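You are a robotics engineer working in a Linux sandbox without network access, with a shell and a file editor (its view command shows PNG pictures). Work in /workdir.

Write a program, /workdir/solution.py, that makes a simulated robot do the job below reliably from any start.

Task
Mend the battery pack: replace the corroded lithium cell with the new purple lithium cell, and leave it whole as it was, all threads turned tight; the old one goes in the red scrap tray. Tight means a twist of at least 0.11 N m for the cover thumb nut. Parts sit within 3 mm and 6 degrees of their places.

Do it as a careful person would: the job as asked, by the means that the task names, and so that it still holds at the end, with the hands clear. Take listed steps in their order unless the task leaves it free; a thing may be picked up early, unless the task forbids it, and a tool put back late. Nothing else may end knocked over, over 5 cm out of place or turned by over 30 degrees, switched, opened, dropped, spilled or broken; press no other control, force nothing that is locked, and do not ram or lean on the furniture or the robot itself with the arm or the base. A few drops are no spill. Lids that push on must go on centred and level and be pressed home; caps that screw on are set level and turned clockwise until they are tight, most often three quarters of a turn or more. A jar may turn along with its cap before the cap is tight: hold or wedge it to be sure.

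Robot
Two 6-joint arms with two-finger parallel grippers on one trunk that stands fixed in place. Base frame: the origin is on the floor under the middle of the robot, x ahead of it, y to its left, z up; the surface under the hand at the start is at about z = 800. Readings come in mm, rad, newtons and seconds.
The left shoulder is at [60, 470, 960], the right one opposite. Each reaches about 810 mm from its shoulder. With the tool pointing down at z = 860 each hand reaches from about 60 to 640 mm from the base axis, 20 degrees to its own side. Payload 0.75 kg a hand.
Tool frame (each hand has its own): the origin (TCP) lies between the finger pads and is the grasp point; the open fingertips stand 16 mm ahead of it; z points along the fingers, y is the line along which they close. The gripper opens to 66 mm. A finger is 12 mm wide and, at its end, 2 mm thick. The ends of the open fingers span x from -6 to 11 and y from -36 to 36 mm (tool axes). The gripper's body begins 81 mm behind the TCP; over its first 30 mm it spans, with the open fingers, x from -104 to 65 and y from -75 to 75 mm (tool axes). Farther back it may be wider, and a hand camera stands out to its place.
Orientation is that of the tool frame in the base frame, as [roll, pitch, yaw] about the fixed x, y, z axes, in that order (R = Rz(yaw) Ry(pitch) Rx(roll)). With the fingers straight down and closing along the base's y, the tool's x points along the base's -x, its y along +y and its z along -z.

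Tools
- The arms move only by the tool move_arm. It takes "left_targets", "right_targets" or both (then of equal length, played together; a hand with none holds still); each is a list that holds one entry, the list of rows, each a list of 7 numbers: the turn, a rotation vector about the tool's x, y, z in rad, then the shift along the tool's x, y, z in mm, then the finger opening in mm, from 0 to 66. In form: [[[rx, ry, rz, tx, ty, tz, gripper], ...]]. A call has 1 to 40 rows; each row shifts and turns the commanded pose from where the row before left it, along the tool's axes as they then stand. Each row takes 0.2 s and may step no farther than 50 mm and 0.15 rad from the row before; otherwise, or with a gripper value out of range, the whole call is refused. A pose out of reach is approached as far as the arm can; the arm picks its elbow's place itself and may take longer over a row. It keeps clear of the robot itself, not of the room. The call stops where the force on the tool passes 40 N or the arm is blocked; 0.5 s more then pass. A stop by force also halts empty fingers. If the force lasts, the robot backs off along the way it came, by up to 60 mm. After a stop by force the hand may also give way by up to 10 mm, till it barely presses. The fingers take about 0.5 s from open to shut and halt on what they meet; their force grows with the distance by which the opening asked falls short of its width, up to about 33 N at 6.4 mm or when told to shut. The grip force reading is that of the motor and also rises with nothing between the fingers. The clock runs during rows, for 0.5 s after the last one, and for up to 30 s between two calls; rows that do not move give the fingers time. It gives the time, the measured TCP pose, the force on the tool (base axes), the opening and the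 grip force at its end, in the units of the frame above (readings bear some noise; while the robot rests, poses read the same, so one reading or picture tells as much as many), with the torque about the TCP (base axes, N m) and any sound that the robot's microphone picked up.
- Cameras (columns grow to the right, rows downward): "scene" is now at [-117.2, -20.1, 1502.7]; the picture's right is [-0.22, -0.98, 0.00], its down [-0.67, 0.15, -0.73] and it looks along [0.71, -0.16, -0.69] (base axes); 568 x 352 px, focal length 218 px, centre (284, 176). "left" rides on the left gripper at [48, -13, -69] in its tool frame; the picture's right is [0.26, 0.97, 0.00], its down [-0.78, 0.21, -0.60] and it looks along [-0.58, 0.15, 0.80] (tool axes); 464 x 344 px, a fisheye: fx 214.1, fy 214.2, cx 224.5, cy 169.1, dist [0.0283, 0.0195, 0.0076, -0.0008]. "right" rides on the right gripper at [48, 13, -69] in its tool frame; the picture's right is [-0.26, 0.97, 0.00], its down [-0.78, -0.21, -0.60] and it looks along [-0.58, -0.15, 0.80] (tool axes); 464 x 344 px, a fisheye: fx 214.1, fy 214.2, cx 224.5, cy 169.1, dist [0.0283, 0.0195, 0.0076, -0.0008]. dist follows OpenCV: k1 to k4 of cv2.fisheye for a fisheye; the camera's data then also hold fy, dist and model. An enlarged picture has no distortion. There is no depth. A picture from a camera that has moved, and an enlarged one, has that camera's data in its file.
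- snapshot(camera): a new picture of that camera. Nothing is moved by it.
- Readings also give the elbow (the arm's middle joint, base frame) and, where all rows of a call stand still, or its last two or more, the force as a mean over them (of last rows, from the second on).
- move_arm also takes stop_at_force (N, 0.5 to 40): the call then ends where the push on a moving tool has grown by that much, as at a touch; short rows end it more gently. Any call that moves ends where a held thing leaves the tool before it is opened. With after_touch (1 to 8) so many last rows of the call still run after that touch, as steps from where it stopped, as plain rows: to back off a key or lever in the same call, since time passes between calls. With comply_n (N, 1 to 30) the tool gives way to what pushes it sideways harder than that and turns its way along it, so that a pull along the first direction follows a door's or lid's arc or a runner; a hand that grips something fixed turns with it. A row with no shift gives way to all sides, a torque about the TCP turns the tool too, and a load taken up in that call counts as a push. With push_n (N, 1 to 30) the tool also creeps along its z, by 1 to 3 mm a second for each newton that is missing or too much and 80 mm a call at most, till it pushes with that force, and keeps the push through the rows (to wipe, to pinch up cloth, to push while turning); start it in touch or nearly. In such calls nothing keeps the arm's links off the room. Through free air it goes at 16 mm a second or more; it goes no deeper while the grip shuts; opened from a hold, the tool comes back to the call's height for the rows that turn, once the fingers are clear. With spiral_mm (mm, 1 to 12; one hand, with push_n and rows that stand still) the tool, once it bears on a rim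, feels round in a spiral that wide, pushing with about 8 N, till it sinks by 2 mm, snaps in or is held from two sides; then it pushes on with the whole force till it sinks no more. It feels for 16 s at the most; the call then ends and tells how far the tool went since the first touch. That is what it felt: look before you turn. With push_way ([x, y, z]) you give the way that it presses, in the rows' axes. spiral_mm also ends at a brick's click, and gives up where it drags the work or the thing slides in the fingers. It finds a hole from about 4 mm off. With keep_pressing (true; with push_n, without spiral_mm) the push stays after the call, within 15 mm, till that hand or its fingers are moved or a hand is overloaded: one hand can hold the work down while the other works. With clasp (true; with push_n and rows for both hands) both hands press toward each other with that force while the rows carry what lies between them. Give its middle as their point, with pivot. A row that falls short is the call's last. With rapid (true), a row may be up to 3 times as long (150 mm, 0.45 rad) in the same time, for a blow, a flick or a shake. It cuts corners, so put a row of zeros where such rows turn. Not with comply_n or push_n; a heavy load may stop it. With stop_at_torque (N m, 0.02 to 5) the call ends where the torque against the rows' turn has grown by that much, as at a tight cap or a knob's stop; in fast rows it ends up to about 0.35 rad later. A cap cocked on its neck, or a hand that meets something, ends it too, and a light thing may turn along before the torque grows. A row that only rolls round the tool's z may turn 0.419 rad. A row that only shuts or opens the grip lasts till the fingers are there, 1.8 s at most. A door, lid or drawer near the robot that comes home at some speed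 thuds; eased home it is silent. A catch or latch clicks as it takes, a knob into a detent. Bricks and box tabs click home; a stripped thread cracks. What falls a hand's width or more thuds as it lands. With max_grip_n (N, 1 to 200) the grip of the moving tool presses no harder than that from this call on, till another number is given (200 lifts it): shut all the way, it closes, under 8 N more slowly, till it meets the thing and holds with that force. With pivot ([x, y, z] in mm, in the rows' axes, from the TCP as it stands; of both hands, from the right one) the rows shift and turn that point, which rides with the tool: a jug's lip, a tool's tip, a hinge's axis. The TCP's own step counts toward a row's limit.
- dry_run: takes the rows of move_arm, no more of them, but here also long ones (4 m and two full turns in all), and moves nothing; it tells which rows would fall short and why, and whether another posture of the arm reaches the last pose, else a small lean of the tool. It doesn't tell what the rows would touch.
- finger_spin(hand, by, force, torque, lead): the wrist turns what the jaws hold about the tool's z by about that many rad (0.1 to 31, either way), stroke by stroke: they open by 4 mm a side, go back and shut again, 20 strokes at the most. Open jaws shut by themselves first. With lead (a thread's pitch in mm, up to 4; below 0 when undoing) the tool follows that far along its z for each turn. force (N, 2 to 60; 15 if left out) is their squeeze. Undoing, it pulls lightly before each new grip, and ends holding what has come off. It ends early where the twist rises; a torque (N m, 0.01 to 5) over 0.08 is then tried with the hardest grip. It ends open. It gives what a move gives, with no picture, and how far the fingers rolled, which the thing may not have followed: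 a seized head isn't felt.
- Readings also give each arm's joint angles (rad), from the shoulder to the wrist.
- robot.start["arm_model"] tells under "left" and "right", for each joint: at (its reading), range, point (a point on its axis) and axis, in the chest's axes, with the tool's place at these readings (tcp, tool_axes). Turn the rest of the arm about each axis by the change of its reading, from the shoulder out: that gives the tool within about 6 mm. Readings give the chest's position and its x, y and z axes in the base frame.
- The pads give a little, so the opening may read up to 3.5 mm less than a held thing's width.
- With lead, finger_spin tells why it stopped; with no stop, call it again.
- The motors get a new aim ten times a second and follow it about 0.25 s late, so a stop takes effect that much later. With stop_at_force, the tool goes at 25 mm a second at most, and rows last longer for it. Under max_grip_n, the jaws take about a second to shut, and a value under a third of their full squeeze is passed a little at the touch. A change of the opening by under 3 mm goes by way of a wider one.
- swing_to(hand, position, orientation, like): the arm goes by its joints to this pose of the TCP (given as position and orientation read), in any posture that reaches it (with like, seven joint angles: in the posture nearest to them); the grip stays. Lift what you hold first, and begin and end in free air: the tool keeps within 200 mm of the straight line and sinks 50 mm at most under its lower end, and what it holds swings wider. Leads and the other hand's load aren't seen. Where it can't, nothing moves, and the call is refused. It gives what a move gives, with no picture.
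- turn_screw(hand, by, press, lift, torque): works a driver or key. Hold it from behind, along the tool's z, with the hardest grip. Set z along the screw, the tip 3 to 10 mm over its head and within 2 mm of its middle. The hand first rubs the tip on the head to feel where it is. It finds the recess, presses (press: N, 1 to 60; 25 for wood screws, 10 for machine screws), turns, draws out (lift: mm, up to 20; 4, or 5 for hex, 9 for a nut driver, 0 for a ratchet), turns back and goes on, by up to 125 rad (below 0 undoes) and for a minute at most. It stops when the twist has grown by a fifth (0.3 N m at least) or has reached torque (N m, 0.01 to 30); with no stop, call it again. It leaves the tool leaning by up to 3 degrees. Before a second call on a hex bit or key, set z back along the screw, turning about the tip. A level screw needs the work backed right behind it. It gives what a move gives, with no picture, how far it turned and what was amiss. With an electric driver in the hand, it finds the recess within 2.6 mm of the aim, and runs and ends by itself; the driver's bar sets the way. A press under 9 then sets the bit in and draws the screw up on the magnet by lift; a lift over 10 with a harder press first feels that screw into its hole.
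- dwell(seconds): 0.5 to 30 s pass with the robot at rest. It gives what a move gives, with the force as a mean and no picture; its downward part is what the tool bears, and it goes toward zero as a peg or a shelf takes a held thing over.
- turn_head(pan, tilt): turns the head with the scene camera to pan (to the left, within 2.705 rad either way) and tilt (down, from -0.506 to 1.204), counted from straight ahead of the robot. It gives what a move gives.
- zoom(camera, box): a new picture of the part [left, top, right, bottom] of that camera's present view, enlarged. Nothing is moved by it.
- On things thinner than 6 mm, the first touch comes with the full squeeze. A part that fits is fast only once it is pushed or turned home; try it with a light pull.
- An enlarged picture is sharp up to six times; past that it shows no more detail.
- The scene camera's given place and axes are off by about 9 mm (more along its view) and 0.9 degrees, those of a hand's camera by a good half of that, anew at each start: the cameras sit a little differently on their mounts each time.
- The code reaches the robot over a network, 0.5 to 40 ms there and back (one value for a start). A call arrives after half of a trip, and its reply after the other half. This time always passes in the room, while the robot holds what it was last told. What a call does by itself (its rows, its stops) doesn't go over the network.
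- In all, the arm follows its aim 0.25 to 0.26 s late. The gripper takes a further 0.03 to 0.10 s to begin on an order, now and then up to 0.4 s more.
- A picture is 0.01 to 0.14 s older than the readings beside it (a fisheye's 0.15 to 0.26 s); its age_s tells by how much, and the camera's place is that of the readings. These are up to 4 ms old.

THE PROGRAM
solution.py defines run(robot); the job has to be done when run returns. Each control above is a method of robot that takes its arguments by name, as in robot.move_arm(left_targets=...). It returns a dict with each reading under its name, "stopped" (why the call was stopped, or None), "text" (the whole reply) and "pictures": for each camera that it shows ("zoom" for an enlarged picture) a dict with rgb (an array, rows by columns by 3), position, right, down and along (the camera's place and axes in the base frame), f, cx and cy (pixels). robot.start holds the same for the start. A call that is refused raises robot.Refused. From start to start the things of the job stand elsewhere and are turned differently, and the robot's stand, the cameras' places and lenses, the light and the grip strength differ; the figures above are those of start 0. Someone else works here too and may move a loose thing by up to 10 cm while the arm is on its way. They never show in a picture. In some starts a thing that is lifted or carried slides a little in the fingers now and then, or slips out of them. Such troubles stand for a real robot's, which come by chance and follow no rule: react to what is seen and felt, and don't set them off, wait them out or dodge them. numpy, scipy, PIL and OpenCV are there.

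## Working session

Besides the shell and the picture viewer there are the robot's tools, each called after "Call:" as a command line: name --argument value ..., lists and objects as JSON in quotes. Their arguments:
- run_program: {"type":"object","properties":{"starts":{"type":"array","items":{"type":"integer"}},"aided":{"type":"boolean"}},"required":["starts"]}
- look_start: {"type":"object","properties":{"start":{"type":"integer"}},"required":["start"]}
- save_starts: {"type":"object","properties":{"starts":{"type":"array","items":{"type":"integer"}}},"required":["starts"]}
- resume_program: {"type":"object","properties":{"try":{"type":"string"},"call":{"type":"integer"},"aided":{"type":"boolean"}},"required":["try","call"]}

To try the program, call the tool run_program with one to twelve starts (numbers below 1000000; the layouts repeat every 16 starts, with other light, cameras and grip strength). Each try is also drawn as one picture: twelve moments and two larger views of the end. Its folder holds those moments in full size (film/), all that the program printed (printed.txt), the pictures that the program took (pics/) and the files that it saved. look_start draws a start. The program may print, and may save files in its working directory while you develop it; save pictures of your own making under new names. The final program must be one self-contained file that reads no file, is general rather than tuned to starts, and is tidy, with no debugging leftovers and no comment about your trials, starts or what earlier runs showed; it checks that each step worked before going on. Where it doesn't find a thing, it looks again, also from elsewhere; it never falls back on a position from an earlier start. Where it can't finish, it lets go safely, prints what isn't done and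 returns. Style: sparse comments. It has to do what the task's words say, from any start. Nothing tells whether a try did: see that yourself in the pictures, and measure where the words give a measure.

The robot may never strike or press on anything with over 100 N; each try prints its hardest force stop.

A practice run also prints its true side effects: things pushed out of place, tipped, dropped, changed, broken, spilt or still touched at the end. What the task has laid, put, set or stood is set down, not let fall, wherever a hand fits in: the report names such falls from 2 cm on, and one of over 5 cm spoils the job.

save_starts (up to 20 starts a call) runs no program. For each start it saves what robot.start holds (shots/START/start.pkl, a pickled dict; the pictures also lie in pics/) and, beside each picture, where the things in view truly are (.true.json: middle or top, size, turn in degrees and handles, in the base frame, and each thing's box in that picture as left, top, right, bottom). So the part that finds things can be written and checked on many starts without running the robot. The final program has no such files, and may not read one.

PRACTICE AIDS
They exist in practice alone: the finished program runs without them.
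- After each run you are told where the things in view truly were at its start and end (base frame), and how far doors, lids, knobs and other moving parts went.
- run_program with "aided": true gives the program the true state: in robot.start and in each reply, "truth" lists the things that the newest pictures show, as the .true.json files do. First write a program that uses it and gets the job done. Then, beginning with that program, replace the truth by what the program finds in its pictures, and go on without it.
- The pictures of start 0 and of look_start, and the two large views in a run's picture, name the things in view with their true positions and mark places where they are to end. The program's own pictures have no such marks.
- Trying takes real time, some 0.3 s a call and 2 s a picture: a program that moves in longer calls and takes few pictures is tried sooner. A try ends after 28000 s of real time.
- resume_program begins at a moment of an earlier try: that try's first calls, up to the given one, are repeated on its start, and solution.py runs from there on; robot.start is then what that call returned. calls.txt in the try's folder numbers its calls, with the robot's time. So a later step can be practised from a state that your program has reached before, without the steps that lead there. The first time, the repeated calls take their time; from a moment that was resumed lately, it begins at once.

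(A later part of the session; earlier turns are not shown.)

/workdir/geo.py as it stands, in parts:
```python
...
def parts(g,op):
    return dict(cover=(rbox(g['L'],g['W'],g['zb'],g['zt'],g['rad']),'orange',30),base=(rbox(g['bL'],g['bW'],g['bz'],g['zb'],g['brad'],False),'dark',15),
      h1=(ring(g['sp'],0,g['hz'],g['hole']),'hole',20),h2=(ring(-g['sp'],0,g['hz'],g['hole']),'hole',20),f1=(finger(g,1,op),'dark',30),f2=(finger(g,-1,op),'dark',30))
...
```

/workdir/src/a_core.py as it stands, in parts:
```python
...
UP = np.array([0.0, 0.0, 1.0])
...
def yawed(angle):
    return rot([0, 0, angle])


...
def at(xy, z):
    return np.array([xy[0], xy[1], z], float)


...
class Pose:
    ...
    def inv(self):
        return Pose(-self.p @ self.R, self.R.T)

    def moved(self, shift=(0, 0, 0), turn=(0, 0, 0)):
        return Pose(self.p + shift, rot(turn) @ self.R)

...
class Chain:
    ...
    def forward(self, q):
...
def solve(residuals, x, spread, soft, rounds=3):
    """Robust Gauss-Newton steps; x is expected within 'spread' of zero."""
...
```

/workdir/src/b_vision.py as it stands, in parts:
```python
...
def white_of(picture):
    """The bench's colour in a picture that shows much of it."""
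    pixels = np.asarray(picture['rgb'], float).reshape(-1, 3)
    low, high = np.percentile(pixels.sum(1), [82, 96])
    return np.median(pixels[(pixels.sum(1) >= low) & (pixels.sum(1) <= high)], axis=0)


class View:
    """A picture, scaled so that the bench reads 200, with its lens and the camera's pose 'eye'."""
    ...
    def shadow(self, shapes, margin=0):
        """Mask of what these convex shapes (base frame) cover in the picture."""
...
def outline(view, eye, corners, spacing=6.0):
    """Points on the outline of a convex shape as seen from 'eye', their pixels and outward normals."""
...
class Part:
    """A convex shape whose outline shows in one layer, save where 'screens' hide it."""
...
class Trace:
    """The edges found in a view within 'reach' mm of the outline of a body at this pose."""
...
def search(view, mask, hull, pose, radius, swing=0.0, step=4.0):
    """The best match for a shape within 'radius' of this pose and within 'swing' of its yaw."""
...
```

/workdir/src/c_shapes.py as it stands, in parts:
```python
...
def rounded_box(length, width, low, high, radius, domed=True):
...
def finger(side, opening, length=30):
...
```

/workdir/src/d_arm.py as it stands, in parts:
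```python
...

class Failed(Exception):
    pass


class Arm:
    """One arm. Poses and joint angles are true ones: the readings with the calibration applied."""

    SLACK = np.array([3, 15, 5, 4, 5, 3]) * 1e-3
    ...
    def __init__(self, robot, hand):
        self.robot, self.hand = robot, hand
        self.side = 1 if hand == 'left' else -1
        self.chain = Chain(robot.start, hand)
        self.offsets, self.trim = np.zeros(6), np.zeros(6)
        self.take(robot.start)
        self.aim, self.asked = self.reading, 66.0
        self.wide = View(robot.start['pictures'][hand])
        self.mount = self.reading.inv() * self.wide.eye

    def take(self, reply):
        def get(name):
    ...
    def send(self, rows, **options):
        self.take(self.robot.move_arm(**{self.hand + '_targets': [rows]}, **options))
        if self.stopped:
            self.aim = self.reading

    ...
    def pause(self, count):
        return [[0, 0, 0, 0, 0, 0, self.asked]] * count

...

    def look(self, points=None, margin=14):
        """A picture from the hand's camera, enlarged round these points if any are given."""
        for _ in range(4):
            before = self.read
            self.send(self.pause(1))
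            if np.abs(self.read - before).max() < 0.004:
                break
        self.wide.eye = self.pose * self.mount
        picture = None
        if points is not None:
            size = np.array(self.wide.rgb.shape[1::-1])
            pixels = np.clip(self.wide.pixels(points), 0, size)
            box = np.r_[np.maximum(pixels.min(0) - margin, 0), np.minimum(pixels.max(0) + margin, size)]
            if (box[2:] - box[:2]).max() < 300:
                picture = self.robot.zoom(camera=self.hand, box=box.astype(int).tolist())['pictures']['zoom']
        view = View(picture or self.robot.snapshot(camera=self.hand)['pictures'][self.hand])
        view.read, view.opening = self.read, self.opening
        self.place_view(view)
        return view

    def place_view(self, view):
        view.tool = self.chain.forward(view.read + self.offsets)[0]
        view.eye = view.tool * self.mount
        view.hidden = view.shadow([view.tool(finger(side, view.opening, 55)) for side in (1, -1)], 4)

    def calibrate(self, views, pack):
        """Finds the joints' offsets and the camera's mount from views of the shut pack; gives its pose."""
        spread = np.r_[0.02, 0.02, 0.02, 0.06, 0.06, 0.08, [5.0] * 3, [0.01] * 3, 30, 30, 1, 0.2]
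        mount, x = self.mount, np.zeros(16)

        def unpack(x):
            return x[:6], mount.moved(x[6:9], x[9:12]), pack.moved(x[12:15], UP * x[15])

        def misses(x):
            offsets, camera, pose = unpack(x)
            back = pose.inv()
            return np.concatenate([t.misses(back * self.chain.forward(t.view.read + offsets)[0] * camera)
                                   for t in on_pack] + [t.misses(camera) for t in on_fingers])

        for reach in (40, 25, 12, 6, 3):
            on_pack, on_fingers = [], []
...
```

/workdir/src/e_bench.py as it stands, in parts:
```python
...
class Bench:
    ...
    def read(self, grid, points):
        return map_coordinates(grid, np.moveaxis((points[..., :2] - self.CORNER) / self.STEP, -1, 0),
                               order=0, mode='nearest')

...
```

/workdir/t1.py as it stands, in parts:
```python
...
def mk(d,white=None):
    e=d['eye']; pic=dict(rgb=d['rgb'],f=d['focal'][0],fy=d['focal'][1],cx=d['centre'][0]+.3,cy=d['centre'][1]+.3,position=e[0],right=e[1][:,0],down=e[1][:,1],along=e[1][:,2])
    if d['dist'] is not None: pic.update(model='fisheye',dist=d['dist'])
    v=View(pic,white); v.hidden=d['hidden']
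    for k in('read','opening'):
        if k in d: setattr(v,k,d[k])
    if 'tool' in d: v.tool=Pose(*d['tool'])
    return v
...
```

View /workdir/pics/a.png

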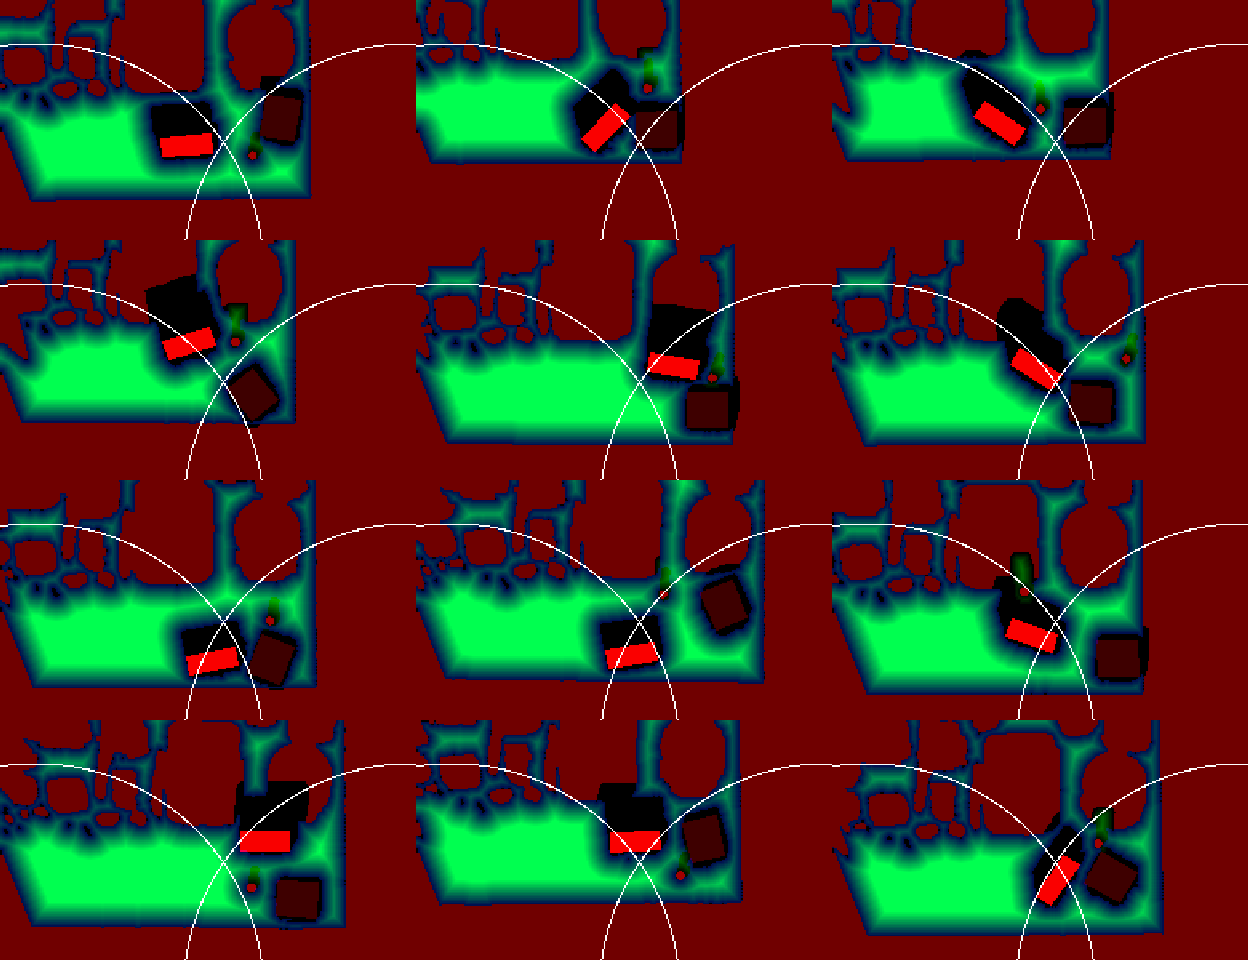

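```bash
cd /workdir && python3 - <<'E'
s=open('src/d_arm.py').read()
s=s.replace('''class Failed(Exception):
    pass
''','''class Failed(Exception):
    """A step did not work; it may on another attempt."""


class Dropped(Failed):
    """What the hand held has left it."""
''')
s=s.replace('''        self.aim, self.asked = self.reading, 66.0
        self.wide = View(robot.start['pictures'][hand])
        self.mount = self.reading.inv() * self.wide.eye
''','''        self.aim, self.asked = self.reading, 66.0
        self.white = white_of(robot.start['pictures'][hand])
        self.wide = View(robot.start['pictures'][hand])
        self.mount = self.reading.inv() * self.wide.eye
''')
s=s.replace('''        self.offsets, self.trim = np.zeros(6), np.zeros(6)
''','''        self.offsets, self.trim = np.zeros(6), np.zeros(6)
        self.load, self.calibrated = None, False
''')
a=s.index('    def look('); 
s=s[:a]+'''    def look(self, points=None, margin=14):
        """A picture from the hand's camera, enlarged round these points if any are given."""
        for _ in range(4):
            before = self.read
            self.send(self.pause(1))
            if np.abs(self.read - before).max() < 0.004:
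                break
        self.wide.eye = self.pose * self.mount
        picture = None
        if points is not None:
            box = self.wide.box(points, margin)
            if (box[2:] - box[:2]).max() < 300:
                picture = self.robot.zoom(camera=self.hand, box=box.tolist())['pictures']['zoom']
        view = View(picture or self.robot.snapshot(camera=self.hand)['pictures'][self.hand], self.white)
        view.read, view.opening = self.read, self.opening
        self.place_view(view)
        return view

    def place_view(self, view):
        view.tool = self.chain.forward(view.read + self.offsets)[0]
        view.eye = view.tool * self.mount
        view.hidden = view.shadow([view.tool(finger(side, view.opening, 70)) for side in (1, -1)], 4)

    def calibrate(self, views, kind, guess):
        """Finds the joints' offsets and the camera's mount from views of one thing; gives its pose."""
        spread = np.r_[0.02, 0.02, 0.02, 0.06, 0.06, 0.08, [5.0] * 3, [0.01] * 3, 30, 30, 1, 0.2]
        mount, x = self.mount, np.zeros(16)

        def unpack(x):
            return x[:6], mount.moved(x[6:9], x[9:12]), guess.moved(x[12:15], UP * x[15])

        def misses(x):
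            offsets, camera, pose = unpack(x)
            back = pose.inv()
            return np.concatenate([t.misses(back * self.chain.forward(t.view.read + offsets)[0] * camera)
                                   for t in on_thing] + [t.misses(camera) for t in on_fingers])

        for reach in (18, 11, 5, 2.5, 1.3):
            on_thing, on_fingers = [], []
            for view in views:
                pose = unpack(x)[2]
                if reach == 18:
                    pose = search(view, kind.colour(view), kind.hull, pose, 60, 0.3)[0]
                on_thing.append(Trace(view, kind.parts[:1 if reach > 3 else 2], pose, min(reach, 12)))
                tips = [Part(finger(side, view.opening), 'dark', 30, keep=lambda p: p[:, 2] > -8) for side in (1, -1)]
                on_fingers.append(Trace(view, tips, view.tool, reach, hidden=False))
            if reach == 18:
                x = solve(misses, x, spread, 40)
            x = solve(misses, x, spread, reach * 0.55)
            self.offsets, self.mount, pose = unpack(x)
            for view in views:
                self.place_view(view)
        self.last_fit = x, misses(x), on_thing, on_fingers  #dev
        self.calibrated = all(sum((np.abs(t.misses(eye(t))) < 1.2).sum() for t in traces)
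                              > 0.4 * sum(t.expected for t in traces)
                              for traces, eye in ((on_thing, lambda t: pose.inv() * t.view.eye),
                                                  (on_fingers, lambda t: self.mount)))
        if not self.calibrated:
            self.offsets, self.mount = np.zeros(6), mount
        return pose
'''
open('src/d_arm.py','w').write(s)
E
cat > t3.py <<'E'
from t1 import *
import sys
exec(open('src/d_arm.py').read())
class R: pass
def sketch(view,bodies,traces=()):
    im=np.clip(view.rgb,0,255).astype(np.uint8).copy()
    im[view.hidden>0]=im[view.hidden>0]//2+np.array([0,0,60],np.uint8)
    for corners in bodies:
        for p in outline(view,view.eye,corners)[1]: cv2.circle(im,tuple(np.round(np.clip(p,-999,999)).astype(int)),0,(0,255,255),-1)
    for t in traces:
        for p in t.found: cv2.circle(im,tuple(np.round(p).astype(int)),0,(255,255,0),-1)
    return im[:,:,::-1]
def load(f):
    d=pickle.load(open(f,'rb')); r=R(); r.start=d['start']; arm=Arm(r,'right'); V=[mk(x,arm.white) for x in d['tray']]
    for v in V: arm.place_view(v)
    T={t['name']:t for t in d['truth'] if 'centre' in t}['red scrap tray']; true=Pose(at(T['centre'],800),yawed(np.radians(T['yaw'])))
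    return d,arm,V,true
if __name__=='__main__':
  for f in sorted(glob.glob('runs/01[89]_*/data.pkl')):
    d,arm,V,true=load(f); t0=time.time()
    p=arm.calibrate(V,TRAY,true.moved([15,-15,0],[0,0,.05])); x,m,A,B=arm.last_fit
    print(f[5:16],arm.calibrated,p.p-true.p,np.degrees(arm.offsets),x[6:9],'%.2f %.1f'%((abs(m)<1).sum()/sum(t.expected for t in A+B),time.time()-t0),np.degrees(x[9:12]),arm.white)
    if f[14:16]=='31': cv2.imwrite('pics/a.png',np.hstack([sketch(V[k],[p(TRAY.parts[0].corners)],[A[k],B[k]]) for k in (0,2,5)]))
E
python3 t3.py
```

```text
018_start16 True [-1.9  -3.05 -0.1 ] [-0.21 -0.57  0.49  0.05  0.78  4.66] [ 2.5  -0.85  4.07] 0.80 1.0 [-0.2   0.22  0.85] [200. 195. 187.]
018_start17 True [ 1.25 -5.15 -0.09] [-0.2  -0.4   0.07 -1.15  0.72 -0.07] [-3.21  1.15  3.17] 0.79 1.0 [-0.02  0.14  0.32] [183. 183. 184.]
018_start18 True [-3.03 -2.52 -0.2 ] [-0.26 -0.64  0.28  0.21  1.13 -1.14] [-2.07 -0.82 -2.9 ] 0.78 0.9 [-0.16  0.55  0.2 ] [133. 130. 131.]
018_start19 True [ 9.91  1.58 -0.48] [-0.15 -1.57  1.85  0.2  -3.22 -0.5 ] [-2.7   2.65 -1.14] 0.82 0.9 [-0.61  0.54  0.21] [187. 176. 170.]
018_start20 True [-1.48 -3.25 -0.31] [-0.17 -0.46  0.42 -0.5   0.12 -1.97] [ 4.49  2.88 -8.56] 0.78 0.8 [-0.43  0.38  0.37] [154. 160. 168.]
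018_start21 True [-4.18  0.37 -0.2 ] [-0.26 -0.31  0.14  1.19  0.84 -3.24] [-2.63 -2.5   6.02] 0.73 0.9 [0.36 0.16 0.29] [183. 184. 185.]
018_start22 True [ 8.92  2.33 -0.65] [-0.13 -1.32  1.48  1.33 -3.78 -1.78] [-2.59  0.32  2.4 ] 0.76 0.9 [0.43 0.36 0.  ] [169. 174. 183.]
018_start23 True [-0.16  2.04 -0.55] [-0.22 -1.85  2.39  0.62 -1.28  2.  ] [ 1.89  2.89 -0.11] 0.83 0.8 [-0.11  0.36 -0.15] [241. 224. 212.]
019_start24 True [-7.44 -2.74 -0.43] [-0.22 -0.71  0.32  0.15  2.98 -3.56] [-6.13 -2.17  0.69] 0.73 0.8 [ 0.14 -0.12 -0.02] [198. 197. 190.]
019_start26 True [-3.97  4.92 -0.26] [-0.22 -1.1   0.6   4.33 -0.36 -0.35] [1.48 1.21 4.23] 0.72 0.9 [-0.32  0.6   0.06] [172. 169. 173.]
019_start30 True [-1.58  4.1  -0.4 ] [-0.28 -1.85  2.32  1.47 -1.01 -2.  ] [-2.56  2.58 -1.31] 0.82 0.8 [-0.28  0.53 -0.05] [187. 182. 171.]
019_start31 True [ 2.45 -6.61 -0.34] [-0.14 -1.42  1.85 -1.68 -1.98  1.07] [ 0.55  4.69 -5.91] 0.83 0.8 [-0.31 -0.06  0.08] [192. 186. 183.]
```

View /workdir/pics/a.png

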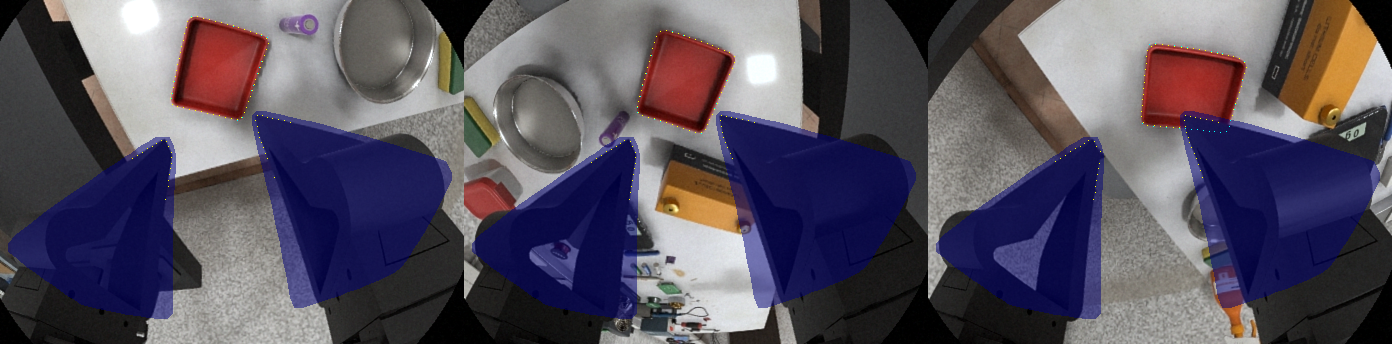

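```bash
cd /workdir && cat > t.py <<'E'
from t3 import *
for L,W,r,dome,lo in ((100,85,6,0,1),(100,85,4,0,1),(100,85,5,0,1),(100,85,7,0,1),(100,85,5,0,22),(100,85,6,0,12),(99,84,5,0,1),(99,84,5,0,12),(100,85,4,1,1)):
    TRAY.parts=[Part(rounded_box(L,W,lo,25,r,bool(dome)),'red',25)]; out=[]
    for f in sorted(glob.glob('runs/01[89]_*/data.pkl'))[::2]:
        d,arm,V,true=load(f); p=arm.calibrate(V,TRAY,true); x,m,A,B=arm.last_fit; n=sum(len(t.points) for t in A)
        q=V[0].read; out.append([np.median(abs(m[:n])),(arm.chain.forward(q+arm.offsets)[0].p-arm.chain.forward(q)[0].p)[2],x[8]])
    print(L,W,r,dome,lo,np.round(np.mean(out,0)*[10,1,1],2),np.array(out)[:,1])
E
python3 t.py
```

```text
100 85 6 0 1 [ 2.33  2.56 -0.95] [2.09 4.3  0.82 2.44 3.07 2.66]
100 85 4 0 1 [ 2.59  2.63 -0.98] [2.26 4.37 0.98 2.39 3.17 2.6 ]
100 85 5 0 1 [ 2.53  2.61 -0.97] [2.18 4.34 0.92 2.41 3.14 2.68]
100 85 7 0 1 [ 1.93  2.42 -0.9 ] [1.89 4.15 0.68 2.28 2.92 2.63]
100 85 5 0 22 [ 1.41  2.91 -0.25] [1.77 4.2  1.01 3.24 3.23 4.01]
100 85 6 0 12 [ 1.55  2.65 -0.7 ] [1.9  4.11 1.01 2.59 3.05 3.23]
99 84 5 0 1 [ 2.56  0.64 -0.65] [ 0.1   2.05 -0.81  0.58  1.27  0.65]
99 84 5 0 12 [ 1.63  0.7  -0.37] [-0.15  1.79 -0.9   0.95  1.25  1.26]
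100 85 4 1 1 [ 2.68 -0.73 -0.9 ] [-1.21  0.8  -2.35 -0.97 -0.1  -0.53]
```

```bash
cd /workdir && cat > t.py <<'E'
from t3 import *
for L,W,r,top,sh in ((100,85,7,24,6),(100,85,7,24,10),(100,85,8,24,8),(99.5,84.5,7,24,8),(99.5,84.5,6,24,4)):
    TRAY.parts=[Part(np.vstack([rounded_box(L,W,top-1,top,r,False),rounded_box(L-sh,W-sh,1,1,r,False)]),'red',25)]; out=[]
    for f in sorted(glob.glob('runs/01[89]_*/data.pkl'))[::2]:
        d,arm,V,true=load(f); p=arm.calibrate(V,TRAY,true); x,m,A,B=arm.last_fit; n=sum(len(t.points) for t in A)
        q=V[0].read; out.append([np.median(abs(m[:n])),(arm.chain.forward(q+arm.offsets)[0].p-arm.chain.forward(q)[0].p)[2],x[8]])
    print(L,W,r,top,sh,np.round(np.mean(out,0)*[10,1,1],2),np.array(out)[:,1])
print((arm.chain.forward(q+np.radians([-.2,-.38,.5,0,0,0]))[0].p-arm.chain.forward(q)[0].p))
E
python3 t.py
```

```text
100 85 7 24 6 [ 1.29  1.8  -0.29] [ 0.65  3.   -0.17  2.15  2.13  3.03]
100 85 7 24 10 [ 1.33  1.93 -0.17] [0.76 3.18 0.07 2.18 2.29 3.11]
100 85 8 24 8 [ 1.21  1.69 -0.17] [ 0.56  2.86 -0.22  1.98  2.16  2.81]
99.5 84.5 7 24 8 [ 1.42  0.87 -0.03] [-0.31  1.87 -0.9   1.19  1.31  2.06]
99.5 84.5 6 24 4 [ 1.52  0.68 -0.32] [-0.38  1.85 -1.23  1.25  1.    1.62]
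[-0.81 -2.63  0.42]
```

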